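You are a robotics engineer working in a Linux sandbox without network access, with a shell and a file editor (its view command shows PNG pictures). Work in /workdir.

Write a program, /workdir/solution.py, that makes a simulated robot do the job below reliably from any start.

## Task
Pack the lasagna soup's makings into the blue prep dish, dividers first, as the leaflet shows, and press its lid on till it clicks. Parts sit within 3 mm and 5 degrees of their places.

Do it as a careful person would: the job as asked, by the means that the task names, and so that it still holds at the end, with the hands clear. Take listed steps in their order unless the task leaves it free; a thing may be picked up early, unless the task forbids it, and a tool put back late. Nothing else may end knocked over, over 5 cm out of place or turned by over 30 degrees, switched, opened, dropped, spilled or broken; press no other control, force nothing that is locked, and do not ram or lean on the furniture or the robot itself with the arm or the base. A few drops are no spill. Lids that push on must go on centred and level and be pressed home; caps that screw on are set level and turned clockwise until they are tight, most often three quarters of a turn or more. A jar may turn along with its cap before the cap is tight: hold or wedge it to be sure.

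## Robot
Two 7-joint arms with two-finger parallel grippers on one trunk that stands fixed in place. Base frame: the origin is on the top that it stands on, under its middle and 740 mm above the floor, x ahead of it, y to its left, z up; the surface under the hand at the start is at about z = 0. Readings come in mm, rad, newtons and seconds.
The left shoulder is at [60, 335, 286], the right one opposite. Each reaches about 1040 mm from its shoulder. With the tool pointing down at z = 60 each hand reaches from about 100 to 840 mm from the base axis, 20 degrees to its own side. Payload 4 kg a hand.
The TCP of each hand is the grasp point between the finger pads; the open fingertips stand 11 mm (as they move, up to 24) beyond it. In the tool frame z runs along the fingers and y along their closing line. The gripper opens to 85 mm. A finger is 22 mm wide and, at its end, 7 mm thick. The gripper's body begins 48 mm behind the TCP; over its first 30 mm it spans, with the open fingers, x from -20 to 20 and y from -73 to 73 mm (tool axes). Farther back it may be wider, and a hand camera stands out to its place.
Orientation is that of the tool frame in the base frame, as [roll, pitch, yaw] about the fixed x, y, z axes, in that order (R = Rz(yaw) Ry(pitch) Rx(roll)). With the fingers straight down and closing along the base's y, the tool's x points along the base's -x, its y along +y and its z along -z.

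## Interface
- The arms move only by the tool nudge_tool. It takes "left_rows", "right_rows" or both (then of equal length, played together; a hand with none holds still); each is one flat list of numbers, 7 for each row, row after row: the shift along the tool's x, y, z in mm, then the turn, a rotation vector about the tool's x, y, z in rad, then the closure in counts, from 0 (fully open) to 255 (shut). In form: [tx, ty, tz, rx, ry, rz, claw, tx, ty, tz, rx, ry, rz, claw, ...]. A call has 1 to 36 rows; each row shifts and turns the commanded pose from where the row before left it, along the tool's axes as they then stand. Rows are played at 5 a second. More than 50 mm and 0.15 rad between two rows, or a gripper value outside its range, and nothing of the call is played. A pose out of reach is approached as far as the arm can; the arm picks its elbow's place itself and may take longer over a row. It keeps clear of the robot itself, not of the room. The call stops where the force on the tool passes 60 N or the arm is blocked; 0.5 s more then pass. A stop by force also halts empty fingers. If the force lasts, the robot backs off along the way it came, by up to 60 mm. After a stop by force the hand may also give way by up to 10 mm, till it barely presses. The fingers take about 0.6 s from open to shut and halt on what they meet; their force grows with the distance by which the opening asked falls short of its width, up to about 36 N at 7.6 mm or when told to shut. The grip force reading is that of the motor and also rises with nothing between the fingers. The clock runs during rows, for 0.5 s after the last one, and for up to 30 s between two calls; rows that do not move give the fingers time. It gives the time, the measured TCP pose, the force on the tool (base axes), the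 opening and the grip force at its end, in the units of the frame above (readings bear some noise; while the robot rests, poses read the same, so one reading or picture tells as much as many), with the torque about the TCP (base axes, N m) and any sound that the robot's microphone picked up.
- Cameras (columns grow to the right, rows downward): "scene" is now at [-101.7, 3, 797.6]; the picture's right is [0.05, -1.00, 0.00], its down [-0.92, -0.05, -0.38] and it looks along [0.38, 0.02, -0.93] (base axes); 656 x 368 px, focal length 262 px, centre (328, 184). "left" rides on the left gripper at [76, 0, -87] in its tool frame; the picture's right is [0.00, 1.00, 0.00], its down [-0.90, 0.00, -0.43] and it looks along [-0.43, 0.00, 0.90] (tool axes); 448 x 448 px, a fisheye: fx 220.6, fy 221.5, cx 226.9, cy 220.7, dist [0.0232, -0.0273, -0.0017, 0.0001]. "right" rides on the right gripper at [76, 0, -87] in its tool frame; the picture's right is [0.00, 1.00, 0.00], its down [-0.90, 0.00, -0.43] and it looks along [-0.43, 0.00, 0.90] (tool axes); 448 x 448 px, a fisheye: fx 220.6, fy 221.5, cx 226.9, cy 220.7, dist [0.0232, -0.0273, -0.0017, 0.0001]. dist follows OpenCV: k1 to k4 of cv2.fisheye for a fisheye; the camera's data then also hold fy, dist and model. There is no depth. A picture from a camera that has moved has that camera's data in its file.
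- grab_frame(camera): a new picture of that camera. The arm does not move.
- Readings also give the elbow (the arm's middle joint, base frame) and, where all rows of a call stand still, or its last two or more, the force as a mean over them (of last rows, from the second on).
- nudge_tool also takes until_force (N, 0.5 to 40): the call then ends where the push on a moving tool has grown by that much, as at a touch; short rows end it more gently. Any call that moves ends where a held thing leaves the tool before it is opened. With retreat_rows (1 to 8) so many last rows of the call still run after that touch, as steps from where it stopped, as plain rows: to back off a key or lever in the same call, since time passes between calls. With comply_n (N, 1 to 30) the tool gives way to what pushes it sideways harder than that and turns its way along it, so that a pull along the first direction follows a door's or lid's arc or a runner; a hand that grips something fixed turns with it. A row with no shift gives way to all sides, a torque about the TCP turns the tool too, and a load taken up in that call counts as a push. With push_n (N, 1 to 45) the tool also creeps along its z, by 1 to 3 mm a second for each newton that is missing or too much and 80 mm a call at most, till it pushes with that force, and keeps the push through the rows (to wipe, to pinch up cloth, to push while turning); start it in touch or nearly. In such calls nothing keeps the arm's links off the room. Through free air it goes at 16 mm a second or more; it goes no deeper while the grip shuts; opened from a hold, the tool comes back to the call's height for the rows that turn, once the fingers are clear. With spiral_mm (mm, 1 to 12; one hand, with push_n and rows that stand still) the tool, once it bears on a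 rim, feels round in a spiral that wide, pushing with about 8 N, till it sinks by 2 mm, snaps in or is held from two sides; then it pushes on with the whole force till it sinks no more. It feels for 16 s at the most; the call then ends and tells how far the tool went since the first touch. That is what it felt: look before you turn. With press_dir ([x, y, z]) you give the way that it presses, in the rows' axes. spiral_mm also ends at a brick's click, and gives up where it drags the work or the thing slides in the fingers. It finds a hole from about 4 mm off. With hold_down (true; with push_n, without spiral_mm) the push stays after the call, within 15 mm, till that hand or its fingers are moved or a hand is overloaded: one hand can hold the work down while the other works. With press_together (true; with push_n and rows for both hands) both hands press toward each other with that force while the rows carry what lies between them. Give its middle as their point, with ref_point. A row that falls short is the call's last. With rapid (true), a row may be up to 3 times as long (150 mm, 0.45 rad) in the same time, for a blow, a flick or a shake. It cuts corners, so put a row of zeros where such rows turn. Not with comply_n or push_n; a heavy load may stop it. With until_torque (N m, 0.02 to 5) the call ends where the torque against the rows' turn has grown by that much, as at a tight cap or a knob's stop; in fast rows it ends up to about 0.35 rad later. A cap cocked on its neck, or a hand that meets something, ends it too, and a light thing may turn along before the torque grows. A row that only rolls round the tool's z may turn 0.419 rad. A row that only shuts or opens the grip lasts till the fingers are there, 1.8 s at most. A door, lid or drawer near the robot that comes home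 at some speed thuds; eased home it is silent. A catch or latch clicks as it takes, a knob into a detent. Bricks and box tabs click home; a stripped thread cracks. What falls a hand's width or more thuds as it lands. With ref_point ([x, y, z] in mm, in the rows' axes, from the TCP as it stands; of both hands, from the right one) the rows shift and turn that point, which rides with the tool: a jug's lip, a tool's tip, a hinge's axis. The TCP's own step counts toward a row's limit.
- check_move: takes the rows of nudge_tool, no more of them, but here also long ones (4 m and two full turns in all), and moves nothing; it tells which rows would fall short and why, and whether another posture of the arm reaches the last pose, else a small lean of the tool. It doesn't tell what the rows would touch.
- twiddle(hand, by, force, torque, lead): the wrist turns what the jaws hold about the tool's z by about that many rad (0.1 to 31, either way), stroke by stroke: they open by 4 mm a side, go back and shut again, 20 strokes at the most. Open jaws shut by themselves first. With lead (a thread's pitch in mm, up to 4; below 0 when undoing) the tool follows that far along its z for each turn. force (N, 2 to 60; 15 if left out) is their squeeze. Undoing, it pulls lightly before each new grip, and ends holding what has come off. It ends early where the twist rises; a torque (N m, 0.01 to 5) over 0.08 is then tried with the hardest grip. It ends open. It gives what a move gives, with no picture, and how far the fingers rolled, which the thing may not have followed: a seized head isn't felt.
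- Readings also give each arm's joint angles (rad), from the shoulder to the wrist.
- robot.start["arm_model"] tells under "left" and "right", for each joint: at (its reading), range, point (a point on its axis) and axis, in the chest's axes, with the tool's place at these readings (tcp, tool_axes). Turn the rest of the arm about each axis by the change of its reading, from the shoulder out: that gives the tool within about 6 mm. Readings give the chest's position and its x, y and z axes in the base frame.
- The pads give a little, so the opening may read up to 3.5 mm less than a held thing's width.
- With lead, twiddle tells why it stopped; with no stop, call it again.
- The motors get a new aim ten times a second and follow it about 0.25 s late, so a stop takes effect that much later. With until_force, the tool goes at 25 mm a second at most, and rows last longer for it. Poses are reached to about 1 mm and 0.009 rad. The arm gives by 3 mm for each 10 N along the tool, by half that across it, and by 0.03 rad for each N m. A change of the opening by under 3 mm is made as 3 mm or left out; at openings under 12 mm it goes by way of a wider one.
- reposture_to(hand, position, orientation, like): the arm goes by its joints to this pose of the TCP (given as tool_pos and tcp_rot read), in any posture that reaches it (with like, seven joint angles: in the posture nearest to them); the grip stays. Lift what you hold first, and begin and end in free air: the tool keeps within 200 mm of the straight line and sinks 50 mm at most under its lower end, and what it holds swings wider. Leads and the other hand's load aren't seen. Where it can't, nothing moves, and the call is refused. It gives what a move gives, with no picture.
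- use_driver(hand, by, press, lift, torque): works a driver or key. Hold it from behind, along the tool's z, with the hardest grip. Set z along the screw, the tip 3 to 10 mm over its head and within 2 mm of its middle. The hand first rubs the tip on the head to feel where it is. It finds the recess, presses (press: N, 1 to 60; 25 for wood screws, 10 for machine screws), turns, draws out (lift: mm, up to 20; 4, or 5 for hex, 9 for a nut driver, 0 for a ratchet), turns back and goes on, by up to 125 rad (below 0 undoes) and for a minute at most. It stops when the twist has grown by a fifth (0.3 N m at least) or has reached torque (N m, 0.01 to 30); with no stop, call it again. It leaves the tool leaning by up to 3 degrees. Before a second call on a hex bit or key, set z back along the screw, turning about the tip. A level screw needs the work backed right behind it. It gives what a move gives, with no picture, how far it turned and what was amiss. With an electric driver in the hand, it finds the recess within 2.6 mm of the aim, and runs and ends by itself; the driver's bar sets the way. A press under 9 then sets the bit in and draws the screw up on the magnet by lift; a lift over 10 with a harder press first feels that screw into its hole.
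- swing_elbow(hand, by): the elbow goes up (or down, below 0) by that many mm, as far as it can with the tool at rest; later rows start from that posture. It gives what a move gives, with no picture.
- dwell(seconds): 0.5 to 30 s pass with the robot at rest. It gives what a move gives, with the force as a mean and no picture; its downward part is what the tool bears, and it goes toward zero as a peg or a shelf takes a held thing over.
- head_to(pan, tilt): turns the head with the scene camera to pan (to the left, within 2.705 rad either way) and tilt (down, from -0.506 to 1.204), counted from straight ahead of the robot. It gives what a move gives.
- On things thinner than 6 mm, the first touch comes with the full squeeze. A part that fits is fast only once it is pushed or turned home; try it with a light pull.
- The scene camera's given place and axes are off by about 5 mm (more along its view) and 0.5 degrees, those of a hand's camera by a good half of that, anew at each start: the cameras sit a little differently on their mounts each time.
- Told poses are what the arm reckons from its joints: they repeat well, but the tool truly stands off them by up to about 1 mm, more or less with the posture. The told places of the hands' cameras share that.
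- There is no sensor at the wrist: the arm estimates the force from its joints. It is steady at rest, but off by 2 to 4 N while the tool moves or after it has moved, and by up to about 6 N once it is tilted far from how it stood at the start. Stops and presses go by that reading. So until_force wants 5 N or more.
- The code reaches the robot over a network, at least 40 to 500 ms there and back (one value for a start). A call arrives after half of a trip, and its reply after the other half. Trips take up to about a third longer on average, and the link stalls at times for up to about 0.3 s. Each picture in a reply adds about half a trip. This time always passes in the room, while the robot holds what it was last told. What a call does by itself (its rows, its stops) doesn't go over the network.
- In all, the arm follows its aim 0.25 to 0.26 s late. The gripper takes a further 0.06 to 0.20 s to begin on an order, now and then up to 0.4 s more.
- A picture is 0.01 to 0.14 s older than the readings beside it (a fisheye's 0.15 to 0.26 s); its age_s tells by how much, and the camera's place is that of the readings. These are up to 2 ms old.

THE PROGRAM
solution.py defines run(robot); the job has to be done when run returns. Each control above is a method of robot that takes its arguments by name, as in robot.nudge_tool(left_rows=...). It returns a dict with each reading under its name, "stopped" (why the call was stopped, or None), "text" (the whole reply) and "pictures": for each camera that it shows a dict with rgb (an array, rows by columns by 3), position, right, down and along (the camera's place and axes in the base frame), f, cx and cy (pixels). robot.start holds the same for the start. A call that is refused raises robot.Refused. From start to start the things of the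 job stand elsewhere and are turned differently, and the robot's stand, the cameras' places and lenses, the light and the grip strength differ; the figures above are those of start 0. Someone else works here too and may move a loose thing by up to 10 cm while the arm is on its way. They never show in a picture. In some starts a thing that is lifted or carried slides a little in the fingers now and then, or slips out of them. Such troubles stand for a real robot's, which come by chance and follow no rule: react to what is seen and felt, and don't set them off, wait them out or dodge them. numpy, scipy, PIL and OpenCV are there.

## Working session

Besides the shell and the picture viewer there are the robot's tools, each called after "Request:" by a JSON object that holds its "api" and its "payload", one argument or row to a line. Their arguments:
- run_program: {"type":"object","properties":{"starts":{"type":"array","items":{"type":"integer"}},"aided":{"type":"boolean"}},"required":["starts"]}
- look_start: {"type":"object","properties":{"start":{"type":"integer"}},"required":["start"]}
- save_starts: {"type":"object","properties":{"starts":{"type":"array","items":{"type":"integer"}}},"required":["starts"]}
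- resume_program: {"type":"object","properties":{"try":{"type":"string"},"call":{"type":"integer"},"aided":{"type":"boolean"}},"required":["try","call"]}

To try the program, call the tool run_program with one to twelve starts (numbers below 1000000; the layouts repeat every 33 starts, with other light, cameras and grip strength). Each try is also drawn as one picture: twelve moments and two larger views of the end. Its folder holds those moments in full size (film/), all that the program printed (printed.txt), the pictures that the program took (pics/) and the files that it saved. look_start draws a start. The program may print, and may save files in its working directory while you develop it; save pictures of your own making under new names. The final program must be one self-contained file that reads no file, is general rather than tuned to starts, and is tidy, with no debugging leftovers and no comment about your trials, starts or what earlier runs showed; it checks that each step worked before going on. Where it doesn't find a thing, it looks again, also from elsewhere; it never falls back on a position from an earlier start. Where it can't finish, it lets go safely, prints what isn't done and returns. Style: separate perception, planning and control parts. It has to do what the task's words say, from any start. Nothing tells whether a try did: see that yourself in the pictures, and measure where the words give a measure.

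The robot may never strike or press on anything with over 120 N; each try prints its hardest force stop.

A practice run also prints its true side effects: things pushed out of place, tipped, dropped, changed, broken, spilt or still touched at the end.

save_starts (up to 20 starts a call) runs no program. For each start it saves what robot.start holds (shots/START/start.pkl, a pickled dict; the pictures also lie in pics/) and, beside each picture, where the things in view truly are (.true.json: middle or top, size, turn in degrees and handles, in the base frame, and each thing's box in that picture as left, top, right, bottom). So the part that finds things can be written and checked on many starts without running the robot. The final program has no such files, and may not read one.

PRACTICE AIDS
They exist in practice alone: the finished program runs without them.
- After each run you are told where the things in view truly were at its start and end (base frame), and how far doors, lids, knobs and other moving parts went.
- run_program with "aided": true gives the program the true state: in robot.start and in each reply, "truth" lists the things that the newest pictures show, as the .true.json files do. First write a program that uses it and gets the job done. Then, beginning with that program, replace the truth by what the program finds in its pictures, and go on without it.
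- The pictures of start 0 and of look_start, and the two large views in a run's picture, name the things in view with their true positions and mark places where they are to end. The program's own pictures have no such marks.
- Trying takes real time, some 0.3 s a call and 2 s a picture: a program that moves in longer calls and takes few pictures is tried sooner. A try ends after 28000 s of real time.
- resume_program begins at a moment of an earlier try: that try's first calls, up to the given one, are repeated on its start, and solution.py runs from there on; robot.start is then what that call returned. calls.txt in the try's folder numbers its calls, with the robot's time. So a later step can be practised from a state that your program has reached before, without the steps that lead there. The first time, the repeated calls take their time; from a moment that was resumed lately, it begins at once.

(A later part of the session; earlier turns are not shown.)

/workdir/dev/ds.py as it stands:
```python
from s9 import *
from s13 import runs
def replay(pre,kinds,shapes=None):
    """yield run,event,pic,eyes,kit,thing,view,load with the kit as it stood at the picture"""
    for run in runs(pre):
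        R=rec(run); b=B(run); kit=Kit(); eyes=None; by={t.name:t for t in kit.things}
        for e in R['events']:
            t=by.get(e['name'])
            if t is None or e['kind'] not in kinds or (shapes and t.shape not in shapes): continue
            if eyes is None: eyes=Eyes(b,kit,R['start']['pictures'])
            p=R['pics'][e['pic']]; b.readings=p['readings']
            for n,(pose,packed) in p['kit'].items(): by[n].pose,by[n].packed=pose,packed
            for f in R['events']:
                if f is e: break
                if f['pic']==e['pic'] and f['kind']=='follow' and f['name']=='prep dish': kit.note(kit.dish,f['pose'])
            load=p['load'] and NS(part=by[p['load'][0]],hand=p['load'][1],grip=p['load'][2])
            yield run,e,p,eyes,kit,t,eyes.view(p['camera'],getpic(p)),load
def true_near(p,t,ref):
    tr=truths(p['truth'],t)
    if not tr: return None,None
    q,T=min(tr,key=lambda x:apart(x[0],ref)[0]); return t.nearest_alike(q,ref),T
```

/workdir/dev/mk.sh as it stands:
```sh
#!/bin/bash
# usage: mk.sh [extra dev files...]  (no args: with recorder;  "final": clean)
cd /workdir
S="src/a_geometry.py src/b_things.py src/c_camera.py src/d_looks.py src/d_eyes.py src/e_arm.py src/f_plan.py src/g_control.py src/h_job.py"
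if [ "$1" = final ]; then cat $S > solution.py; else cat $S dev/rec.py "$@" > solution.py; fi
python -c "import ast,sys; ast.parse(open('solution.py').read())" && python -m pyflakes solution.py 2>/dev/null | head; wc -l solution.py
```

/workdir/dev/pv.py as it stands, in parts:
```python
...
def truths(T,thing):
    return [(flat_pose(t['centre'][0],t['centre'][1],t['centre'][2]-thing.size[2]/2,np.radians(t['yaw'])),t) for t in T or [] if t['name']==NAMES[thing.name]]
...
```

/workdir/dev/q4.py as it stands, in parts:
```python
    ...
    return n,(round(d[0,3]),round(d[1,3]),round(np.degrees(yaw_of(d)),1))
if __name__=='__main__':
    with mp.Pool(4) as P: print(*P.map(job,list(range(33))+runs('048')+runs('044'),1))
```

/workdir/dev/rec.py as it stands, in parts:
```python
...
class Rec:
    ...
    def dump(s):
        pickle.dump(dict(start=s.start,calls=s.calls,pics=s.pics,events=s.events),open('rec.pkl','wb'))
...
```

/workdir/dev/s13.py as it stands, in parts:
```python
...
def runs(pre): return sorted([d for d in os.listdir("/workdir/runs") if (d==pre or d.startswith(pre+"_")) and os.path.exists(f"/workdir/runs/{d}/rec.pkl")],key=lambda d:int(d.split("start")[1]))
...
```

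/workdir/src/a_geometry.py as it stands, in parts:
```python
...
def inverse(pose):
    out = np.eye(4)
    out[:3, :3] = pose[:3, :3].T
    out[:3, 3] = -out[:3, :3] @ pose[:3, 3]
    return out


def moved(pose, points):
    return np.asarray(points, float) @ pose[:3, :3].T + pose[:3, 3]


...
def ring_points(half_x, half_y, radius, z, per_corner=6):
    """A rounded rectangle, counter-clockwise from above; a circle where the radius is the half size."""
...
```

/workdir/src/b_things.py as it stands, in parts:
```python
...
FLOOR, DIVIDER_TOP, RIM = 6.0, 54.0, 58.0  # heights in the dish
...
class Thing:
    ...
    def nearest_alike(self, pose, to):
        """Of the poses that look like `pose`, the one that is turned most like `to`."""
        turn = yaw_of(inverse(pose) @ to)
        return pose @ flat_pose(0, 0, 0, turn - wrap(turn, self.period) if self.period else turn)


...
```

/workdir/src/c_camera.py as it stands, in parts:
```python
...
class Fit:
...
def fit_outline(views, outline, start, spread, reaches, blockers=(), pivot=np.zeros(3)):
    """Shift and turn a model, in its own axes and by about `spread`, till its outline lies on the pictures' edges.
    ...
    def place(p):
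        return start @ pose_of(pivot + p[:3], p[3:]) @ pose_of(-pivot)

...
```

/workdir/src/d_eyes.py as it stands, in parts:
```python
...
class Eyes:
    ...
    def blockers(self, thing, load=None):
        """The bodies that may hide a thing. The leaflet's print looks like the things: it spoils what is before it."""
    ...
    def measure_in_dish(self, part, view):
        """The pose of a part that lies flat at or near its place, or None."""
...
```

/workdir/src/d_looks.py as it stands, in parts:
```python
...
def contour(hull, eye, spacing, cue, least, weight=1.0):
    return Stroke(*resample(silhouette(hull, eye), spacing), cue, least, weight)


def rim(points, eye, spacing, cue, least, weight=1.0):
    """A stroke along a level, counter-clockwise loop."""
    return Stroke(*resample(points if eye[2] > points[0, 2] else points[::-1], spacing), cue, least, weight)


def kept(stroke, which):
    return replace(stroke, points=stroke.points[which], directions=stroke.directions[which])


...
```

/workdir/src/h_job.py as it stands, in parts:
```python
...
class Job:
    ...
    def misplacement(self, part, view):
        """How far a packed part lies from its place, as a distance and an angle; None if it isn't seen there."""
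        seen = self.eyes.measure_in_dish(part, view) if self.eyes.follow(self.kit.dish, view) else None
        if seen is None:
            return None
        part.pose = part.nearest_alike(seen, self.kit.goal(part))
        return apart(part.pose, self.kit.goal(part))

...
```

```bash
cd /workdir; ls runs | grep -E '^0(19|2[0-3])' | tr '\n' ' '; for d in 019_start0 020_start0 021_start0 022_start132 023_start66; do echo "== $d"; tail -45 runs/$d/solution.py | cut -c1-170 | grep -nE 'tips|TIPS|CASES|for ' | head -8; head -c 1500 runs/$d/printed.txt; done
```

```text
019_start0 020_start0 021_start0 022_start132 022_start33 022_start66 022_start99 023_start66 023_start8 023_start99 == 019_start0
7:    return {h:Arm(r['arm_model'][h],chest) for h in HANDS}
10:    for t in (tw,tw+.5,tw-.5):
14:    try: b.r=b.robot.reposture_to(hand=h,position=[float(x) for x in T[:3,3]],orientation=[float(x) for x in Rotation.from_matrix(T[:3,:3]).as_euler('xyz')],like=[float(x
17:    extra={k:v for k,v in b.r.items() if not k.startswith(('left_','right_','chest','head','truth','text','pict','time','stopped')) and 'allow' not in k}
21:    c=[t for t in b.r['truth'] if 'saus' in t['name']]
33:    tips=9.5; sq=24
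35:    for k,(tips,sq,op,drop) in enumerate(trials):
39:            b.go(h,P(c[0],c[1],6+tips+tp,yaw),step=15,quiet=True); b.grip(h,sq,quiet=True)
(9.5, 24, 4, 43) gap 27.6 z 62.0 moved [0.5 1.9] yaw 0.0 tilt 1 0 [109.0, 29.0, 28.0] 
(9.5, 24, 4, 43) gap 27.6 z 63.0 moved [ -0.7 -35.9] yaw -1.0 tilt 1 144 [109.0, 29.0, 28.0] 
(9.5, 24, 30, 43) gap 27.6 z 64.0 moved [  0.  -28.9] yaw -1.0 tilt 143 108 [109.0, 29.0, 28.0] 
(9.5, 24, 30, 43) gap 27.6 z 62.0 moved [-0.3 27.9] yaw 0.0 tilt 109 144 [109.0, 29.0, 28.0] 
(12, 24, 4, 43) gap 27.2 z 62.0 moved [0. 0.] yaw 0.0 tilt 144 144 [109.0, 29.0, 28.0] 
(12, 24, 4, 43) gap 27.6 z 63.0 moved [ -0.2 -17.5] yaw 0.0 tilt 144 144 [109.0, 29.0, 28.0] 
(12, 24, 30, 43) gap 27.2 z 63.0 moved [0. 0.] yaw 0.0 tilt 144 144 [109.0, 29.0, 28.0] 
(13.5, 24, 4, 43) gap 26.4 z 63.0 moved [0. 0.] yaw 0.0 tilt 144 144 [109.0, 29.0, 28.0] 
(13.5, 24, 4, 43) gap 26.8 z 63.0 moved [1.2 0.7] yaw 0.0 tilt 144 144 [109.0, 29.0, 28.0] 
(9.5, 25.5, 4, 43) gap 27.9 z 62.0 moved [0.2 1. ] yaw -1.0 tilt 144 144 [109.0, 29.0, 28.0] 
(9.5, 25.5, 4, 43) gap 27.9 z 62.0 moved [  2.4 -35.7] yaw 1.0 tilt 144 0 [109.0, 29.0, 28.0] 
(6, 24, 4, 43) gap 27.6 z 61.0 moved [ -0.7 -19.4] yaw 1.0 tilt 1 72 [109.0, 29.0, 28.0] 
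(6, 24, 4, 43) gap 27.6 z 63.0 moved [  0.2 -11.4] yaw 0.0 tilt 71 108 [109.0, 29.0, 28.0] 
(9.5, 24, 4, 20) gap 27.6 z 39.0 moved [-0.2 -5.1] yaw 0.0 tilt 108 144 [109.0, 29.0, 28.0] 
(9.5, 24, 4, 20) gap 27.6 z 40.0 moved [0.2 5.1] yaw 0.0 tilt 143 108 [109.0, 29.0, 28.0] 
(9.5, 24, 4, 3) gap 27.6 z 23.0 moved [0.2 1. ] yaw 0.0 tilt 108 108 [109.0, 29.0, 28.0] 
(9.5, 24, 4, 3) gap 27.6 z 23.== 020_start0
3:    for t in (tw,tw+.5,tw-.5):
7:    try: b.r=b.robot.reposture_to(hand=h,position=[float(x) for x in T[:3,3]],orientation=[float(x) for x in Rotation.from_matrix(T[:3,:3]).as_euler('xyz')],like=[float(x
10:    extra={k:v for k,v in b.r.items() if not k.startswith(('left_','right_','chest','head','truth','text','pict','time','stopped')) and 'allow' not in k}
14:    c=[t for t in b.r['truth'] if 'saus' in t['name']]
27:    # (phi, pick pitch, d, tips)
29:    for k,(phi,p1,d,tips) in enumerate(trials):
32:        G=P(d,0,tips,0,-np.radians(p1))@pose_of(-Z*tp)
44:        print((phi,p1,d,tips),'gap',g,'air',round(gap,1),'low',round(low),'z',t0['centre'][2],'at',moved(inverse(D),t1['centre'])[:2].round(1),'yaw',t1['yaw']-round(np.de
(38, 19, 30, 10) gap 27.6 air 2.5 low 57 z 47.0 at [5.3 0.7] yaw 0.0 tilt 0 38 0 
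(38, 19, 30, 10) gap 27.6 air 2.5 low 57 z 47.0 at [5.3 0.7] yaw 0.0 tilt 0 38 0 
(38, 19, 30, 10) gap 27.6 air 2.5 low 57 z 47.0 at [5.3 0.7] yaw 0.0 tilt 0 38 0 
(38, 19, 30, 10) gap 27.6 air 2.5 low 57 z 46.0 at [3.2 0.2] yaw -1.0 tilt 0 38 0 
(38, 19, 30, 10) gap 27.6 air 2.5 low 57 z 47.0 at [4.1 0. ] yaw 0.0 tilt 0 38 0 
(38, 19, 30, 10) gap 27.6 air 2.5 low 57 z 47.0 at [4.1 0. ] yaw -1.0 tilt 0 38 0 
(30, 15, 30, 10) gap 27.6 air 10.2 low 49 z 50.0 at [ 7.  -0.7] yaw 0.0 tilt 0 30 0 
(30, 15, 30, 10) gap 27.6 air 10.2 low 49 z 48.0 at [  9.7 -18.9] yaw 0.0 tilt 0 34 72 
(30, 15, 30, 10) gap 27.6 air 10.2 low 49 z 50.0 at [8.5 1. ] yaw 0.0 tilt 72 75 72 
(30, 15, 30, 10) gap 27.6 air 10.2 low 49 z 49.0 at [8.2 0. ] yaw 0.0 tilt 72 74 72 
(30, 15, 30, 10) gap 27.6 air 10.2 low 49 z 49.0 at [8.  3.2] yaw 0.0 tilt 72 75 72 
(30, 15, 30, 10) gap 27.6 air 10.2 low 49 z 49.0 at [8.5 1. ] yaw -1.0 tilt 72 75 72 
(30, 15, 30, 10) gap 27.6 air 10.2 low 49 z 49.0 at [10.2 -0.5] yaw 0.0 tilt 72 74 72 
(22, 11, 30, 10) gap 27.6 air 18.5 low 41 z 53.0 at [ 7.  -0.7] yaw 1.0 tilt 72 74 72 
(22, 11, 30, 10) gap 27.6 air 18.5 low 41 z 52.0 at [ 9.2 -0.2] yaw -1.0 tilt 72 74 72 
(22, 11, 30, 10) gap 27.6 air 18.5 low 41 z 52.0 at [8.2 0. ] yaw 1.0 tilt 72 74 72 
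(22, 11, 30, 10) gap 27.6 air 18.5 low 41 z 52.0 at [7.3 0.2] yaw 0.0 tilt 72 74 72 
(22, 11, 30, 10) gap 27.6 air 18.5 low 41 z 53.0 at [8.5 1. == 021_start0
2:    for t in (tw,tw+.5,tw-.5):
6:    try: b.r=b.robot.reposture_to(hand=h,position=[float(x) for x in T[:3,3]],orientation=[float(x) for x in Rotation.from_matrix(T[:3,:3]).as_euler('xyz')],like=[float(x
9:    extra={k:v for k,v in b.r.items() if not k.startswith(('left_','right_','chest','head','truth','text','pict','time','stopped')) and 'allow' not in k}
13:    c=[t for t in b.r['truth'] if 'saus' in t['name']]
26:    # (phi, pick pitch, d, tips)
28:    for k,(phi,p1,d,tips,roll,sq,wait) in enumerate(trials):
31:        G=P(d,0,tips,0,-np.radians(p1))@pose_of(-Z*tp)
44:        print(phi,p1,d,tips,roll,sq,wait,'gap',g0,g,'air',round(gap,1),'z',t0['centre'][2],'at',moved(inverse(D),t1['centre'])[:2].round(1),'yaw',t1['yaw']-round(np.degre
0 0 0 17 0 22 0 gap 24.9 24.9 air 36.0 z 55.0 at [-0.2 -1. ] yaw 0.0 tilt 0 0 0 
0 0 0 17 0 22 0 gap 24.9 24.9 air 36.0 z 55.0 at [-0.2 -1. ] yaw 0.0 tilt 0 0 0 
0 0 0 17 0 22 0 gap 24.9 24.9 air 36.0 z 55.0 at [-1.2 -0.7] yaw 0.0 tilt 0 0 0 
0 0 0 17 0 22 0 gap 24.3 24.9 air 36.0 z 56.0 at [0. 0.] yaw 0.0 tilt 0 1 0 
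0 0 0 17 0 22 0 gap 24.9 24.9 air 36.0 z 56.0 at [-0.2 -1. ] yaw 0.0 tilt 0 0 0 
0 0 0 17 0 22 0 gap 24.9 24.9 air 36.0 z 56.0 at [0. 0.] yaw 0.0 tilt 0 1 0 
0 0 0 17 0 22 20 gap 24.9 24.9 air 36.0 z 56.0 at [0. 0.] yaw 0.0 tilt 0 0 0 
0 0 0 17 0 22 20 gap 24.9 24.9 air 36.0 z 56.0 at [0. 0.] yaw 0.0 tilt 0 0 0 
0 0 0 19 0 22 0 gap 23.6 23.6 air 34.0 z 54.0 at [0. 0.] yaw 0.0 tilt 0 1 0 
0 0 0 19 0 22 0 gap 23.6 23.6 air 34.0 z 54.0 at [ 1.  -0.2] yaw 0.0 tilt 0 0 0 
0 0 0 19 0 22 0 gap 23.6 23.6 air 34.0 z 53.0 at [0. 0.] yaw 0.0 tilt 0 0 0 
0 0 0 19 0 22 0 gap 23.6 23.6 air 34.0 z 53.0 at [-1.2 -0.7] yaw 0.0 tilt 0 0 0 
0 0 0 19 0 22 20 gap 23.6 23.6 air 34.0 z 54.0 at [0. 0.] yaw 0.0 tilt 0 1 0 
0 0 0 17 2 22 0 gap 24.3 24.3 air 36.0 z 55.0 at [0.2 9.2] yaw 0.0 tilt 0 2 36 
0 0 0 17 2 22 0 gap 24.9 24.9 air 36.0 z 56.0 at [1.2 0.7] yaw 0.0 tilt 36 34 36 
0 0 0 17 2 22 0 gap 24.3 24.3 air 36.0 z 55.0 at [-1.   0.2] yaw 0.0 tilt 36 34 36 
0 0 0 17 2 22 0 gap 24.3 24.3 air 36.0 z 55.0 at [0.2 1. ] yaw 0.0 tilt 36 34 36 
0 0 0 17 2 22 0 gap 24.9 24.9 air 36.0 z 56.0 at [0.2 1. ] yaw 0.0 tilt 36 34 36 
0 0 0 17 4 22 0 gap 24.9 24.9 air 36.0 z 56.0 at [0.2 1. ] yaw== 022_start132
4:    try: b.r=b.robot.reposture_to(hand=h,position=[float(x) for x in T[:3,3]],orientation=[float(x) for x in Rotation.from_matrix(T[:3,:3]).as_euler('xyz')],like=[float(x
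7:    extra={k:v for k,v in b.r.items() if not k.startswith(('left_','right_','chest','head','truth','text','pict','time','stopped')) and 'allow' not in k}
11:    c=[t for t in b.r['truth'] if 'saus' in t['name']]
24:    # (phi, pick pitch, d, tips)
26:    trials=[(phi,p1,0,round(rng.uniform(6,11),1),round(rng.uniform(-2,2),1),24.5,0) for _ in range(10) for phi,p1 in ((12,0),(12,12),(8,4),(18,9),(12,-10))]; out=[]
27:    for k,(phi,p1,d,tips,roll,sq,wait) in enumerate(trials):
30:        G=P(d,0,tips,0,-np.radians(p1))@pose_of(-Z*tp)
43:        out.append((phi,p1,tips,roll,g,gap,*moved(inverse(D),t1['centre'])[:2]-moved(inverse(D),S2[:3,3]+14*S2[:3,2])[:2],t1['yaw']-round(np.degrees(dy)),t1['tilt']-t['ti
== 023_start66
4:    try: b.r=b.robot.reposture_to(hand=h,position=[float(x) for x in T[:3,3]],orientation=[float(x) for x in Rotation.from_matrix(T[:3,:3]).as_euler('xyz')],like=[float(x
7:    extra={k:v for k,v in b.r.items() if not k.startswith(('left_','right_','chest','head','truth','text','pict','time','stopped')) and 'allow' not in k}
11:    c=[t for t in b.r['truth'] if 'saus' in t['name']]
24:    # (phi, pick pitch, d, tips)
26:    trials=[(phi,p1,d,round(rng.uniform(*tr),1),round(rng.uniform(-1.5,1.5),1),sq,0) for _ in range(10) for phi,p1,d,tr,sq in ((0,0,0,(15.5,19),22),(5,0,0,(15.5,19),22),(
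27:    for k,(phi,p1,d,tips,roll,sq,wait) in enumerate(trials):
30:        G=P(d,0,tips,0,-np.radians(p1))@pose_of(-Z*tp)
43:        out.append((phi,p1,tips,roll,g,gap,*moved(inverse(D),t1['centre'])[:2]-moved(inverse(D),S2[:3,3]+14*S2[:3,2])[:2],wrap(t1['yaw']-round(np.degrees(dy)),180),t1['ti
```

```bash
cd /workdir; dev/mk.sh; awk 'length>120' src/*.py
```

```text
2345 solution.py
```

Request:
{"api": "run_program", "payload": {
  "starts": [315,316,317,318,319,320,321,322,323],
  "aided": true
}}

```text
start 315: the program ran to its end; ended at 505 s after 280 calls; force stops 0; side effects: none; picture: runs/050_start315/film.png
truly, at the start (base frame, mm): prep dish middle [439.0, -88.0, 29.0], turned 99.0 degrees; long divider middle [297.0, -260.0, 30.0], turned -83.0 degrees; short divider middle [250.0, -265.0, 30.0], turned -83.0 degrees; browned sausage middle [452.0, 286.0, 19.0], turned -85.0 degrees; browned sausage middle [502.0, 288.0, 19.0], turned -90.0 degrees; lasagna noodle bundle middle [222.0, 131.0, 13.0], turned 20.0 degrees; onion tub middle [325.0, 293.0, 21.0], turned 159.0 degrees; spinach tub middle [464.0, 127.0, 21.0], turned -74.0 degrees; dish lid middle [510.0, -450.0, 17.0], turned 169.0 degrees; leaflet middle [671.0, 54.0, 133.0], turned -90.0 degrees; oblong plate middle [477.0, 287.0, 6.0], turned -88.0 degrees; divider holder middle [274.0, -262.0, 10.0], turned -83.0 degrees
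truly, at the end (base frame, mm): prep dish middle [440.0, -92.0, 29.0], turned 99.0 degrees; long divider middle [440.0, -92.0, 30.0], turned 99.0 degrees; short divider middle [435.0, -63.0, 30.0], turned 9.0 degrees; browned sausage middle [424.0, -134.0, 20.0], turned -81.0 degrees; browned sausage middle [391.0, -138.0, 20.0], turned -81.0 degrees; lasagna noodle bundle middle [482.0, -125.0, 19.0], turned -81.0 degrees; onion tub middle [392.0, -31.0, 27.0], turned 93.0 degrees; spinach tub middle [467.0, -19.0, 27.0], turned -110.0 degrees; dish lid middle [440.0, -92.0, 67.0], turned -81.0 degrees; leaflet middle [671.0, 54.0, 133.0], turned -90.0 degrees; divider holder middle [274.0, -262.0, 10.0], turned -83.0 degrees; oblong plate middle [477.0, 287.0, 6.0], turned -88.0 degrees
  > square long divider call 35
second sausage: the left arm was stopped on its way
  > found second sausage at [477. 229.  23.] tilt 6 (true [0. 0. 0.] tilt 7) pic 25
  > rescue second sausage at [477. 229.  23.] tilt 6 (true [0. 0. 0.] tilt 7) call 136
All is packed and the lid is on.
TRUE long(-0.0,0.0,0|0,0) shor(0.4,0.6,0|0,0) saus(0.2,1.6,0|0,0) saus(-1.0,0.4,0|0,0) nood(-1.2,1.7,0|0,0) onio(-0.1,-0.3,0|0,0) spin(-0.1,0.0,0|0,0) lid(-0.0,0.0,0|0,0)
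cpu 29 pics 52

start 316: the program ran to its end; ended at 464 s after 272 calls; force stops 0; side effects: none; picture: runs/050_start316/film.png
truly, at the start (base frame, mm): prep dish middle [371.0, -88.0, 29.0], turned -80.0 degrees; long divider middle [197.0, -329.0, 30.0], turned -89.0 degrees; short divider middle [149.0, -330.0, 30.0], turned -89.0 degrees; browned sausage middle [474.0, 277.0, 19.0], turned -78.0 degrees; browned sausage middle [523.0, 285.0, 19.0], turned -83.0 degrees; lasagna noodle bundle middle [185.0, -71.0, 13.0], turned -70.0 degrees; onion tub middle [406.0, 433.0, 21.0], turned 122.0 degrees; spinach tub middle [416.0, 98.0, 21.0], turned -5.0 degrees; dish lid middle [401.0, -410.0, 17.0], turned 36.0 degrees; oblong plate middle [499.0, 281.0, 6.0], turned -81.0 degrees; leaflet middle [655.0, -41.0, 133.0], turned -89.0 degrees; divider holder middle [173.0, -329.0, 10.0], turned -89.0 degrees
truly, at the end (base frame, mm): prep dish middle [371.0, -88.0, 29.0], turned -80.0 degrees; long divider middle [371.0, -88.0, 30.0], turned -80.0 degrees; short divider middle [376.0, -118.0, 30.0], turned 10.0 degrees; browned sausage middle [386.0, -46.0, 20.0], turned -82.0 degrees; browned sausage middle [419.0, -40.0, 20.0], turned -82.0 degrees; lasagna noodle bundle middle [328.0, -57.0, 19.0], turned -80.0 degrees; onion tub middle [420.0, -148.0, 27.0], turned 57.0 degrees; spinach tub middle [346.0, -162.0, 27.0], turned 22.0 degrees; dish lid middle [371.0, -88.0, 67.0], turned 100.0 degrees; leaflet middle [655.0, -41.0, 133.0], turned -89.0 degrees; divider holder middle [173.0, -329.0, 10.0], turned -89.0 degrees; oblong plate middle [499.0, 281.0, 6.0], turned -81.0 degrees
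second sausage: it is not in the fingers
  > found second sausage at [392. -46.  20.] tilt 0 (true [-1.  1.  0.] tilt 3) in dish [-39.  28.  20.] pic 23
  > drag first sausage by [0.  2.8] yaw -2 wall 0 call 122
  > drag second sausage by [-1.1  3.6] yaw -2 wall -0 call 139
   eyes measure lid -> None pic 46
All is packed and the lid is on.
TRUE long(0.0,0.0,0|0,0) shor(-0.3,-0.4,0|0,0) saus(-0.9,1.6,0|-2,0) saus(-0.8,0.1,0|-2,0) nood(0.0,1.0,0|0,0) onio(-0.2,-0.4,0|0,0) spin(0.8,-0.0,0|0,0) lid(0.0,0.0,0|0,0)
cpu 27 pics 52

start 317: the program ran to its end; ended at 386 s after 246 calls; force stops 0; side effects: none; picture: runs/050_start317/film.png
truly, at the start (base frame, mm): prep dish middle [452.0, -131.0, 29.0], turned 98.0 degrees; long divider middle [287.0, -319.0, 30.0], turned -90.0 degrees; short divider middle [239.0, -319.0, 30.0], turned -90.0 degrees; browned sausage middle [437.0, 229.0, 19.0], turned -97.0 degrees; browned sausage middle [486.0, 220.0, 19.0], turned -102.0 degrees; lasagna noodle bundle middle [225.0, 190.0, 13.0], turned -56.0 degrees; onion tub middle [446.0, 55.0, 21.0], turned 38.0 degrees; spinach tub middle [272.0, -161.0, 21.0], turned -54.0 degrees; dish lid middle [545.0, -490.0, 17.0], turned 14.0 degrees; divider holder middle [263.0, -319.0, 10.0], turned -90.0 degrees; oblong plate middle [461.0, 225.0, 6.0], turned -100.0 degrees; leaflet middle [688.0, -11.0, 133.0], turned -86.0 degrees
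truly, at the end (base frame, mm): prep dish middle [452.0, -131.0, 29.0], turned 98.0 degrees; long divider middle [452.0, -131.0, 30.0], turned 98.0 degrees; short divider middle [448.0, -101.0, 30.0], turned -172.0 degrees; browned sausage middle [404.0, -177.0, 20.0], turned -82.0 degrees; browned sausage middle [436.0, -171.0, 20.0], turned -83.0 degrees; lasagna noodle bundle middle [496.0, -163.0, 19.0], turned -82.0 degrees; onion tub middle [405.0, -69.0, 27.0], turned 121.0 degrees; spinach tub middle [480.0, -59.0, 27.0], turned -61.0 degrees; dish lid middle [452.0, -131.0, 67.0], turned 98.0 degrees; leaflet middle [688.0, -11.0, 133.0], turned -86.0 degrees; divider holder middle [263.0, -319.0, 10.0], turned -90.0 degrees; oblong plate middle [461.0, 225.0, 6.0], turned -100.0 degrees
noodle bundle: it is not in the fingers
  > found noodle bundle at [224. 190.  13.] tilt 0 (true [ 1. -1.  0.] tilt 0) pic 27
All is packed and the lid is on.
TRUE long(0.0,0.0,0|0,0) shor(-0.2,-0.3,0|0,1) saus(-0.9,-0.1,0|0,0) saus(0.6,-0.6,0|-1,0) nood(0.2,-1.1,0|0,0) onio(0.0,-0.1,0|0,0) spin(-0.2,0.6,0|0,0) lid(0.0,0.0,0|0,0)
cpu 26 pics 48

start 318: the program ran to its end; ended at 416 s after 255 calls; force stops 0; side effects: none; picture: runs/050_start318/film.png
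truly, at the start (base frame, mm): prep dish middle [321.0, -100.0, 29.0], turned 45.0 degrees; long divider middle [349.0, -407.0, 30.0], turned -97.0 degrees; short divider middle [301.0, -401.0, 30.0], turned -97.0 degrees; browned sausage middle [467.0, 254.0, 19.0], turned -82.0 degrees; browned sausage middle [517.0, 258.0, 19.0], turned -87.0 degrees; lasagna noodle bundle middle [311.0, 346.0, 13.0], turned -85.0 degrees; onion tub middle [114.0, 156.0, 21.0], turned -79.0 degrees; spinach tub middle [313.0, 103.0, 21.0], turned -144.0 degrees; dish lid middle [501.0, -499.0, 17.0], turned 93.0 degrees; divider holder middle [325.0, -404.0, 10.0], turned -97.0 degrees; leaflet middle [645.0, -93.0, 133.0], turned -91.0 degrees; oblong plate middle [492.0, 256.0, 6.0], turned -85.0 degrees
truly, at the end (base frame, mm): prep dish middle [322.0, -99.0, 29.0], turned 45.0 degrees; long divider middle [322.0, -100.0, 30.0], turned 45.0 degrees; short divider middle [343.0, -78.0, 30.0], turned -45.0 degrees; browned sausage middle [280.0, -111.0, 20.0], turned -135.0 degrees; browned sausage middle [257.0, -89.0, 20.0], turned -135.0 degrees; lasagna noodle bundle middle [321.0, -153.0, 19.0], turned -134.0 degrees; onion tub middle [343.0, -24.0, 27.0], turned -107.0 degrees; spinach tub middle [396.0, -78.0, 27.0], turned 152.0 degrees; dish lid middle [322.0, -99.0, 67.0], turned -135.0 degrees; leaflet middle [645.0, -93.0, 133.0], turned -91.0 degrees; divider holder middle [325.0, -404.0, 10.0], turned -97.0 degrees; oblong plate middle [492.0, 256.0, 6.0], turned -85.0 degrees
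  > found long divider at [ 349. -407.   30.] tilt 0 (true [0. 0. 0.] tilt 0) pic 6
  > drag second sausage by [-2.5 -1.6] yaw 0 wall -0 call 136
All is packed and the lid is on.
TRUE long(-0.7,-0.7,0|0,0) shor(0.0,0.3,0|0,0) saus(-0.9,-1.0,0|0,0) saus(-0.2,-0.8,0|0,0) nood(-0.9,0.5,0|1,0) onio(-0.2,0.0,0|0,0) spin(-0.2,1.0,0|0,0) lid(0.0,0.0,0|0,0)
cpu 29 pics 49

start 319: the program ran to its end; ended at 409 s after 249 calls; force stops 0; side effects: none; picture: runs/050_start319/film.png
truly, at the start (base frame, mm): prep dish middle [411.0, 115.0, 29.0], turned -93.0 degrees; long divider middle [166.0, -160.0, 30.0], turned -97.0 degrees; short divider middle [118.0, -154.0, 30.0], turned -97.0 degrees; browned sausage middle [427.0, 434.0, 19.0], turned -98.0 degrees; browned sausage middle [476.0, 424.0, 19.0], turned -103.0 degrees; lasagna noodle bundle middle [216.0, 503.0, 13.0], turned -23.0 degrees; onion tub middle [277.0, 207.0, 21.0], turned -8.0 degrees; spinach tub middle [175.0, 374.0, 21.0], turned -110.0 degrees; dish lid middle [338.0, -174.0, 17.0], turned 104.0 degrees; oblong plate middle [452.0, 429.0, 6.0], turned -101.0 degrees; leaflet middle [660.0, 68.0, 133.0], turned -85.0 degrees; divider holder middle [142.0, -157.0, 10.0], turned -97.0 degrees
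truly, at the end (base frame, mm): prep dish middle [410.0, 115.0, 29.0], turned -93.0 degrees; long divider middle [410.0, 116.0, 30.0], turned -93.0 degrees; short divider middle [408.0, 85.0, 30.0], turned -3.0 degrees; browned sausage middle [434.0, 152.0, 20.0], turned -94.0 degrees; browned sausage middle [466.0, 149.0, 20.0], turned -94.0 degrees; lasagna noodle bundle middle [373.0, 154.0, 19.0], turned -94.0 degrees; onion tub middle [443.0, 45.0, 27.0], turned -147.0 degrees; spinach tub middle [368.0, 51.0, 27.0], turned -127.0 degrees; dish lid middle [410.0, 115.0, 67.0], turned 87.0 degrees; leaflet middle [660.0, 68.0, 133.0], turned -85.0 degrees; oblong plate middle [452.0, 429.0, 6.0], turned -101.0 degrees; divider holder middle [142.0, -157.0, 10.0], turned -97.0 degrees
first sausage: the left arm was stopped on its way
  > found first sausage at [479. 404.  19.] tilt 0 (true [2. 1. 0.] tilt 72) pic 17
All is packed and the lid is on.
TRUE long(-1.0,-0.1,0|0,0) shor(-0.4,-0.1,0|0,0) saus(1.1,0.1,-4|-1,72) saus(-0.2,0.0,0|-1,0) nood(1.0,-1.0,0|-1,0) onio(1.1,-0.9,0|0,0) spin(-1.8,0.9,0|0,0) lid(0.0,-0.0,0|0,0)
cpu 26 pics 50

start 320: the program ran to its end; ended at 365 s after 229 calls; force stops 0; side effects: none; picture: runs/050_start320/film.png
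truly, at the start (base frame, mm): prep dish middle [429.0, 1.0, 29.0], turned 85.0 degrees; long divider middle [181.0, -183.0, 30.0], turned -73.0 degrees; short divider middle [135.0, -197.0, 30.0], turned -73.0 degrees; browned sausage middle [384.0, 250.0, 19.0], turned -76.0 degrees; browned sausage middle [433.0, 260.0, 19.0], turned -81.0 degrees; lasagna noodle bundle middle [204.0, 475.0, 13.0], turned 94.0 degrees; onion tub middle [257.0, 8.0, 21.0], turned -159.0 degrees; spinach tub middle [163.0, 233.0, 21.0], turned 130.0 degrees; dish lid middle [431.0, -320.0, 17.0], turned -177.0 degrees; oblong plate middle [408.0, 255.0, 6.0], turned -79.0 degrees; leaflet middle [671.0, 41.0, 133.0], turned -94.0 degrees; divider holder middle [158.0, -190.0, 10.0], turned -73.0 degrees
truly, at the end (base frame, mm): prep dish middle [428.0, 1.0, 29.0], turned 86.0 degrees; long divider middle [428.0, 1.0, 30.0], turned 86.0 degrees; short divider middle [430.0, 31.0, 30.0], turned -4.0 degrees; browned sausage middle [403.0, -36.0, 20.0], turned -95.0 degrees; browned sausage middle [371.0, -33.0, 20.0], turned -94.0 degrees; lasagna noodle bundle middle [463.0, -40.0, 19.0], turned 86.0 degrees; onion tub middle [395.0, 72.0, 27.0], turned 151.0 degrees; spinach tub middle [471.0, 67.0, 27.0], turned 80.0 degrees; dish lid middle [428.0, 1.0, 67.0], turned -95.0 degrees; leaflet middle [671.0, 41.0, 133.0], turned -94.0 degrees; oblong plate middle [408.0, 255.0, 6.0], turned -79.0 degrees; divider holder middle [158.0, -190.0, 10.0], turned -73.0 degrees
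   eyes measure spinach tub -> None pic 34
All is packed and the lid is on.
TRUE long(0.0,0.0,0|0,0) shor(0.1,-0.1,0|0,0) saus(0.1,0.5,0|0,0) saus(-0.7,0.4,0|-1,0) nood(-0.5,0.2,0|0,0) onio(0.5,0.3,0|0,0) spin(0.4,-0.8,0|0,0) lid(0.0,0.0,0|-1,0)
cpu 21 pics 46

start 321: the program ran to its end; ended at 360 s after 231 calls; force stops 0; side effects: none; picture: runs/050_start321/film.png
truly, at the start (base frame, mm): prep dish middle [252.0, -55.0, 29.0], turned -118.0 degrees; long divider middle [286.0, -328.0, 30.0], turned -67.0 degrees; short divider middle [242.0, -347.0, 30.0], turned -67.0 degrees; browned sausage middle [442.0, 281.0, 19.0], turned -87.0 degrees; browned sausage middle [492.0, 281.0, 19.0], turned -92.0 degrees; lasagna noodle bundle middle [454.0, 33.0, 13.0], turned 175.0 degrees; onion tub middle [177.0, 194.0, 21.0], turned 165.0 degrees; spinach tub middle [477.0, 134.0, 21.0], turned -128.0 degrees; dish lid middle [580.0, -386.0, 17.0], turned -27.0 degrees; divider holder middle [264.0, -338.0, 10.0], turned -67.0 degrees; leaflet middle [658.0, -3.0, 133.0], turned -92.0 degrees; oblong plate middle [467.0, 281.0, 6.0], turned -90.0 degrees
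truly, at the end (base frame, mm): prep dish middle [251.0, -54.0, 29.0], turned -118.0 degrees; long divider middle [251.0, -54.0, 30.0], turned -118.0 degrees; short divider middle [236.0, -81.0, 30.0], turned -28.0 degrees; browned sausage middle [288.0, -32.0, 20.0], turned -119.0 degrees; browned sausage middle [316.0, -47.0, 20.0], turned -119.0 degrees; lasagna noodle bundle middle [236.0, -2.0, 19.0], turned 61.0 degrees; onion tub middle [252.0, -132.0, 27.0], turned 178.0 degrees; spinach tub middle [185.0, -95.0, 27.0], turned -174.0 degrees; dish lid middle [251.0, -54.0, 67.0], turned 61.0 degrees; divider holder middle [264.0, -338.0, 10.0], turned -67.0 degrees; leaflet middle [658.0, -3.0, 133.0], turned -92.0 degrees; oblong plate middle [467.0, 281.0, 6.0], turned -90.0 degrees
   eyes measure onion tub -> None pic 28
All is packed and the lid is on.
TRUE long(0.0,0.0,0|0,0) shor(-0.6,-0.9,0|0,0) saus(1.3,0.1,0|-1,0) saus(1.2,0.3,0|-1,0) nood(-0.9,0.3,0|-1,0) onio(0.6,-0.1,0|0,0) spin(-1.3,-0.2,0|0,0) lid(0.0,0.0,0|-1,0)
cpu 22 pics 45

start 322: the program ran to its end; ended at 385 s after 216 calls; force stops 0; side effects: none; picture: runs/050_start322/film.png
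truly, at the start (base frame, mm): prep dish middle [380.0, -22.0, 29.0], turned -85.0 degrees; long divider middle [263.0, -407.0, 30.0], turned -122.0 degrees; short divider middle [222.0, -382.0, 30.0], turned -122.0 degrees; browned sausage middle [486.0, 239.0, 19.0], turned -83.0 degrees; browned sausage middle [536.0, 242.0, 19.0], turned -88.0 degrees; lasagna noodle bundle middle [228.0, 176.0, 13.0], turned 101.0 degrees; onion tub middle [229.0, -144.0, 21.0], turned -118.0 degrees; spinach tub middle [178.0, -44.0, 21.0], turned -112.0 degrees; dish lid middle [445.0, -460.0, 17.0], turned 88.0 degrees; leaflet middle [697.0, -160.0, 133.0], turned -88.0 degrees; divider holder middle [243.0, -395.0, 10.0], turned -122.0 degrees; oblong plate middle [511.0, 241.0, 6.0], turned -86.0 degrees
truly, at the end (base frame, mm): prep dish middle [380.0, -20.0, 29.0], turned -85.0 degrees; long divider middle [381.0, -20.0, 30.0], turned -85.0 degrees; short divider middle [384.0, -50.0, 30.0], turned -175.0 degrees; browned sausage middle [399.0, 19.0, 20.0], turned -85.0 degrees; browned sausage middle [431.0, 22.0, 20.0], turned -85.0 degrees; lasagna noodle bundle middle [338.0, 12.0, 19.0], turned 94.0 degrees; onion tub middle [424.0, -84.0, 27.0], turned -98.0 degrees; spinach tub middle [349.0, -91.0, 27.0], turned -31.0 degrees; dish lid middle [380.0, -20.0, 67.0], turned 95.0 degrees; oblong plate middle [511.0, 241.0, 6.0], turned -86.0 degrees; leaflet middle [697.0, -160.0, 133.0], turned -88.0 degrees; divider holder middle [243.0, -395.0, 10.0], turned -122.0 degrees
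All is packed and the lid is on.
TRUE long(0.1,1.0,0|0,0) shor(1.4,-0.2,0|0,0) saus(0.6,0.5,0|0,0) saus(0.8,0.3,0|0,0) nood(2.5,-1.1,0|-1,0) onio(-0.5,-0.1,0|0,0) spin(0.7,0.6,0|0,0) lid(0.0,0.0,0|0,0)
cpu 21 pics 42

start 323: the program ran to its end; ended at 416 s after 243 calls; force stops 0; side effects: none; picture: runs/050_start323/film.png
truly, at the start (base frame, mm): prep dish middle [366.0, 200.0, 29.0], turned -174.0 degrees; long divider middle [180.0, -179.0, 30.0], turned -113.0 degrees; short divider middle [136.0, -161.0, 30.0], turned -113.0 degrees; browned sausage middle [370.0, 442.0, 19.0], turned -78.0 degrees; browned sausage middle [420.0, 450.0, 19.0], turned -83.0 degrees; lasagna noodle bundle middle [110.0, 446.0, 13.0], turned -161.0 degrees; onion tub middle [242.0, 348.0, 21.0], turned -146.0 degrees; spinach tub middle [275.0, 21.0, 21.0], turned 113.0 degrees; dish lid middle [470.0, -269.0, 17.0], turned -21.0 degrees; oblong plate middle [395.0, 446.0, 6.0], turned -81.0 degrees; leaflet middle [647.0, 127.0, 133.0], turned -88.0 degrees; divider holder middle [158.0, -170.0, 10.0], turned -113.0 degrees
truly, at the end (base frame, mm): prep dish middle [366.0, 199.0, 29.0], turned -174.0 degrees; long divider middle [367.0, 199.0, 30.0], turned -174.0 degrees; short divider middle [336.0, 195.0, 30.0], turned -84.0 degrees; browned sausage middle [407.0, 182.0, 20.0], turned -174.0 degrees; browned sausage middle [409.0, 149.0, 20.0], turned -174.0 degrees; lasagna noodle bundle middle [398.0, 242.0, 19.0], turned -174.0 degrees; onion tub middle [304.0, 154.0, 27.0], turned -154.0 degrees; spinach tub middle [294.0, 228.0, 27.0], turned 75.0 degrees; dish lid middle [366.0, 199.0, 67.0], turned 6.0 degrees; leaflet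 middle [647.0, 127.0, 133.0], turned -88.0 degrees; oblong plate middle [395.0, 446.0, 6.0], turned -81.0 degrees
  > drag second sausage by [-2.3 -0.9] yaw -0 wall -0 call 110
  > drag second sausage by [0.2 2.1] yaw -1 wall -0 call 119
  > drag noodle bundle by [-2.4  1.8] yaw 0 wall 0 call 154
All is packed and the lid is on.
TRUE long(-1.0,0.1,0|0,0) shor(0.8,-0.3,0|-0,0) saus(0.5,0.2,0|0,0) saus(-1.0,-0.8,0|0,0) nood(1.7,-1.4,0|0,0) onio(-1.3,-1.0,0|0,0) spin(1.6,0.7,0|0,0) lid(0.0,0.0,0|0,0)
cpu 21 pics 45
```

```bash
cd /workdir/dev; cat > q8.py <<'EOF'
from ds import *
import multiprocessing as mp, pickle
def job(run):
  out=[]
  for run,e,p,eyes,kit,t,view,load in replay(run,['measure_in_dish'],['noodles','onion','spinach','sausage']):
        r=eyes.measure_in_dish(t,view)
        if r is None or not p['truth']: continue
        q,T=true_near(p,t,r); D=truths(p['truth'],kit.dish)
        if q is None or not D: continue
        D=kit.dish.nearest_alike(D[0][0],kit.dish.pose)
        true=inverse(D)@q; m=inverse(kit.dish.pose)@r; d=(m-true)[:2,3]
        de=(inverse(D)@kit.dish.pose)[:2,3]; pe=D[:2,:2].T@(r-q)[:2,3]
        cam=(inverse(kit.dish.pose)@view.tool)[:2,0]
        out.append((run,e['pic'],t.shape,np.array([*d,*moved(inverse(kit.dish.pose),view.eye),*cam,*de,*pe,*(true[:2,3]-t.place[:2,3])])))
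  tk._C.clear(); return out
if __name__=='__main__':
    rs=[r for pre in sys.argv[1:] for r in runs(pre)]
    with mp.Pool(4) as P: res=sum(P.map(job,rs,1),[])
    pickle.dump(res,open('/tmp/q8.pkl','wb'))
EOF
python q8.py 041 042 043 044 045 047 048 049 050; cat > q9.py <<'EOF'
import pickle,numpy as np
np.set_printoptions(precision=2,suppress=True,linewidth=170)
res=pickle.load(open('/tmp/q8.pkl','rb'))
for sh in ('noodles','sausage','onion','spinach'):
    A=np.array([a for *_,s,a in res if s==sh]); A=A[np.abs(A[:,11:13]).max(1)<8]; print(sh,len(A))
    for hi in (0,1):
      for cx,cy in ((1,0),(-1,0),(0,1),(0,-1)):
        g=((A[:,4]>238)==hi)&(A[:,5]*cx+A[:,6]*cy>.7)
        if g.sum()>3: print('  hi' if hi else '  lo',(cx,cy),g.sum(),'eye',A[g,2:5].mean(0).round(),'err',A[g,:2].mean(0),'sd',A[g,:2].std(0),'dish',A[g,7:9].mean(0),'part',A[g,9:11].mean(0))
EOF
python q9.py
```

```text
noodles 131
  lo (1, 0) 31 eye [ 41. -38. 219.] err [0.49 0.17] sd [0.78 0.44] dish [-0.13  0.01] part [0.32 0.21]
  lo (-1, 0) 20 eye [-114.  -37.  219.] err [-0.82  0.07] sd [0.58 0.32] dish [ 0.77 -0.33] part [-0.09 -0.22]
  lo (0, 1) 11 eye [-37.  30. 223.] err [-0.14  0.01] sd [0.43 0.63] dish [ 0.38 -0.23] part [ 0.09 -0.08]
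  lo (0, -1) 6 eye [ -38. -115.  221.] err [-0.15 -0.82] sd [0.76 0.41] dish [0.04 1.07] part [-0.27  0.42]
  hi (-1, 0) 15 eye [-35.  -4. 247.] err [-0.29 -0.38] sd [0.42 0.56] dish [0.41 0.26] part [ 0.19 -0.18]
  hi (0, 1) 27 eye [ -0.  31. 246.] err [ 0.2  -0.09] sd [0.49 0.64] dish [-0.01 -0.27] part [ 0.08 -0.26]
  hi (0, -1) 18 eye [ -1. -30. 246.] err [0.52 0.37] sd [0.47 0.63] dish [-0.05 -0.19] part [0.41 0.25]
sausage 262
  lo (1, 0) 59 eye [ 48.  38. 214.] err [ 0.22 -0.1 ] sd [0.68 0.54] dish [-0.04  0.07] part [ 0.17 -0.04]
  lo (-1, 0) 50 eye [-126.   40.  214.] err [-0.35 -0.43] sd [0.6  0.45] dish [ 0.74 -0.21] part [ 0.63 -0.4 ]
  lo (0, 1) 22 eye [-37.  95. 221.] err [-0.04  0.44] sd [0.42 0.54] dish [ 0.03 -0.64] part [-0.05 -0.24]
  lo (0, -1) 13 eye [-38. -33. 220.] err [-0.16 -0.28] sd [0.65 0.56] dish [-0.05 -0.17] part [-0.16 -0.41]
  hi (-1, 0) 26 eye [-31.   1. 247.] err [ 0.28 -0.12] sd [0.52 0.46] dish [0.52 0.37] part [0.72 0.17]
  hi (0, 1) 54 eye [ -0.  31. 246.] err [-0.03 -0.16] sd [0.53 0.42] dish [-0.01 -0.27] part [ 0.06 -0.33]
  hi (0, -1) 36 eye [ -1. -30. 246.] err [0.07 0.14] sd [0.73 0.73] dish [-0.05 -0.19] part [0.09 0.02]
onion 115
  lo (1, 0) 29 eye [122. -16. 221.] err [ 0.69 -0.07] sd [0.57 0.73] dish [-0.43  0.16] part [0.26 0.08]
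  lo (-1, 0) 22 eye [ 14.  93. 220.] err [-0.17  1.05] sd [0.43 0.55] dish [ 0.06 -1.04] part [-0.05 -0.11]
  lo (0, 1) 23 eye [ 21.  95. 220.] err [-0.24  1.14] sd [0.42 0.54] dish [ 0.11 -1.08] part [-0.06 -0.07]
  lo (0, -1) 30 eye [120. -17. 221.] err [ 0.68 -0.07] sd [0.56 0.72] dish [-0.42  0.12] part [0.25 0.05]
  hi (-1, 0) 13 eye [-31.   1. 247.] err [-0.3  -0.87] sd [0.43 0.66] dish [0.52 0.37] part [ 0.14 -0.36]
  hi (0, 1) 27 eye [ -0.  31. 246.] err [-0.36  0.27] sd [0.61 0.62] dish [-0.01 -0.27] part [-0.28 -0.18]
  hi (0, -1) 18 eye [ -1. -30. 246.] err [0.13 0.12] sd [0.73 0.57] dish [-0.05 -0.19] part [ 0.15 -0.19]
spinach 115
  lo (1, 0) 22 eye [121.  15. 220.] err [0.34 0.2 ] sd [0.5  0.56] dish [-0.63 -0.23] part [-0.31 -0.06]
  lo (-1, 0) 27 eye [ 15. -90. 220.] err [ 0.07 -0.68] sd [0.45 0.56] dish [0.09 0.7 ] part [ 0.14 -0.  ]
  lo (0, 1) 24 eye [116.  17. 220.] err [0.32 0.2 ] sd [0.48 0.54] dish [-0.55 -0.23] part [-0.25 -0.06]
  lo (0, -1) 29 eye [ 20. -93. 220.] err [ 0.04 -0.71] sd [0.45 0.57] dish [0.14 0.73] part [0.18 0.02]
  hi (-1, 0) 13 eye [-31.   1. 247.] err [-0.26 -0.7 ] sd [0.32 0.65] dish [0.52 0.37] part [ 0.34 -0.18]
  hi (0, 1) 27 eye [ -0.  31. 246.] err [0.05 0.23] sd [0.53 0.65] dish [-0.01 -0.27] part [-0.07 -0.23]
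  hi (0, -1) 18 eye [ -1. -30. 246.] err [0.27 0.04] sd [0.4  0.61] dish [-0.05 -0.19] part [ 0.16 -0.27]
```

```bash
cd /workdir/dev; cat > q10.py <<'EOF'
from ds import *
import multiprocessing as mp, pickle
def hull(half=(109.7,79.7),r=2.5,top=58.0):
    def rr(a):
        inset=r-r*np.cos(a); return ring_points(half[0]-inset,half[1]-inset,6-inset,top-r+r*np.sin(a))
    return np.vstack([ring_points(109,79,6,0),*map(rr,np.linspace(0,np.pi/2,5))])
def mk(H,w=0.5,iz=RIM-1.5,ih=(105.2,75.2)):
    def f(eye):
        outer=contour(H,eye,3,blueness,6)
        inner=rim(ring_points(*ih,2,iz)[::-1],eye,3,brightness,0.08,w)
        facing=(np.cross(Z,inner.directions)*(eye-inner.points)).sum(1)>8
        return [kept(outer,outer.points[:,2]>RIM-4),kept(inner,facing)]
    return f
V={'now':(mk(hull()),1.5),'fixz':(mk(hull()),0.02),'freez':(mk(hull()),5),'big':(mk(hull((110,80))),1.5),'sharp':(mk(hull(r=1.2)),1.5),'small':(mk(hull((109.3,79.3))),1.5),'round':(mk(hull(r=3.5)),1.5)}
def job(run):
  out=[]; done=set()
  for run,e,p,eyes,kit,t,view,load in replay(run,['follow'],['dish']):
        if not e['result'] or not p['truth'] or e['pic'] in done or (load and load.part is kit.lid): continue
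        done.add(e['pic']); D=truths(p['truth'],kit.dish)
        if not D: continue
        D=t.nearest_alike(D[0][0],e['pose']); bl=eyes.blockers(t,load); row={}
        for k,(o,fz) in V.items():
            f=fit_outline([view],o,e['pose'],(4,4,fz,0,0,0.05),(4,3,2),bl); row[k]=[*(inverse(D)@f.pose)[:3,3],f.support]
        out.append((run,e['pic'],bool(load),moved(inverse(D),view.eye),D[:2,3],row))
  tk._C.clear(); return out
if __name__=='__main__':
    rs=[r for pre in sys.argv[1:] for r in runs(pre)]
    with mp.Pool(4) as P: res=sum(P.map(job,rs,1),[])
    pickle.dump(res,open('/tmp/q10.pkl','wb'))
    E=np.array([r[3] for r in res]); ok=(E[:,2]<270)&(np.abs(E[:,:2]).max(1)<170); print(ok.sum())
    for k in V:
        A=np.array([r[5][k] for r in res])[ok]; e=E[ok]; s=k+' z %.2f sd %.2f sup %.3f'%(A[:,2].mean(),A[:,2].std(),A[:,3].mean())
        for i in (0,1):
            u=e[:,i]/(e[:,2]-58); c=np.polyfit(u,A[:,i],1); s+=' | slope %.2f off %.2f sd %.2f -> %.2f'%(*c,A[:,i].std(),(A[:,i]-np.polyval(c,u)).std())
        print(s)
EOF
time python q10.py 044 048 049 050
```

```text
874
now z -0.31 sd 0.43 sup 0.979 | slope -0.75 off 0.21 sd 0.72 -> 0.62 | slope -0.71 off -0.09 sd 0.74 -> 0.70
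fixz z -0.00 sd 0.00 sup 0.968 | slope -0.74 off 0.20 sd 0.74 -> 0.65 | slope -0.53 off -0.08 sd 0.70 -> 0.68
freez z -0.32 sd 0.44 sup 0.979 | slope -0.75 off 0.21 sd 0.72 -> 0.62 | slope -0.71 off -0.09 sd 0.74 -> 0.70
big z -0.81 sd 0.44 sup 0.978 | slope -0.96 off 0.20 sd 0.78 -> 0.62 | slope -0.96 off -0.09 sd 0.76 -> 0.68
sharp z -1.20 sd 0.44 sup 0.979 | slope -0.91 off 0.21 sd 0.76 -> 0.62 | slope -0.91 off -0.08 sd 0.77 -> 0.70
small z 0.36 sd 0.45 sup 0.978 | slope -0.44 off 0.22 sd 0.66 -> 0.63 | slope -0.34 off -0.07 sd 0.74 -> 0.73
round z 0.37 sd 0.44 sup 0.978 | slope -0.63 off 0.21 sd 0.69 -> 0.61 | slope -0.55 off -0.09 sd 0.72 -> 0.70
real	2m3.456s
user	3m56.624s
sys	0m3.389s
```

```bash
cd /workdir/dev; python - <<'EOF'
s=open('q10.py').read()
i=s.index("V={"); j=s.index("\n",i)
s=s[:i]+"V={'now':(mk(hull()),1.5),'a':(mk(hull((109.1,79.2),top=58.7),iz=RIM-.8,ih=(104.7,74.9)),1.5),'b':(mk(hull((109.1,79.3),top=58.7)),1.5),'c':(mk(hull((109.0,79.3),top=58.6),iz=RIM-.9),1.5),'d':(mk(hull((109.0,79.4),top=58.5),iz=RIM-1,ih=(104.6,74.9)),1.5)}"+s[j:]
open('q10.py','w').write(s)
EOF
time python q10.py 048 049 050
```

```text
595
now z -0.35 sd 0.43 sup 0.978 | slope -0.73 off 0.20 sd 0.74 -> 0.64 | slope -0.69 off -0.17 sd 0.75 -> 0.71
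a z -0.12 sd 0.44 sup 0.978 | slope 0.05 off 0.19 sd 0.64 -> 0.64 | slope 0.06 off -0.16 sd 0.71 -> 0.71
b z -0.26 sd 0.44 sup 0.978 | slope -0.38 off 0.25 sd 0.70 -> 0.68 | slope -0.32 off -0.15 sd 0.74 -> 0.73
c z -0.11 sd 0.44 sup 0.978 | slope -0.27 off 0.26 sd 0.70 -> 0.68 | slope -0.17 off -0.16 sd 0.72 -> 0.72
d z -0.10 sd 0.44 sup 0.978 | slope 0.11 off 0.23 sd 0.65 -> 0.65 | slope 0.01 off -0.17 sd 0.69 -> 0.69
real	1m8.666s
user	2m12.292s
sys	0m1.919s
```

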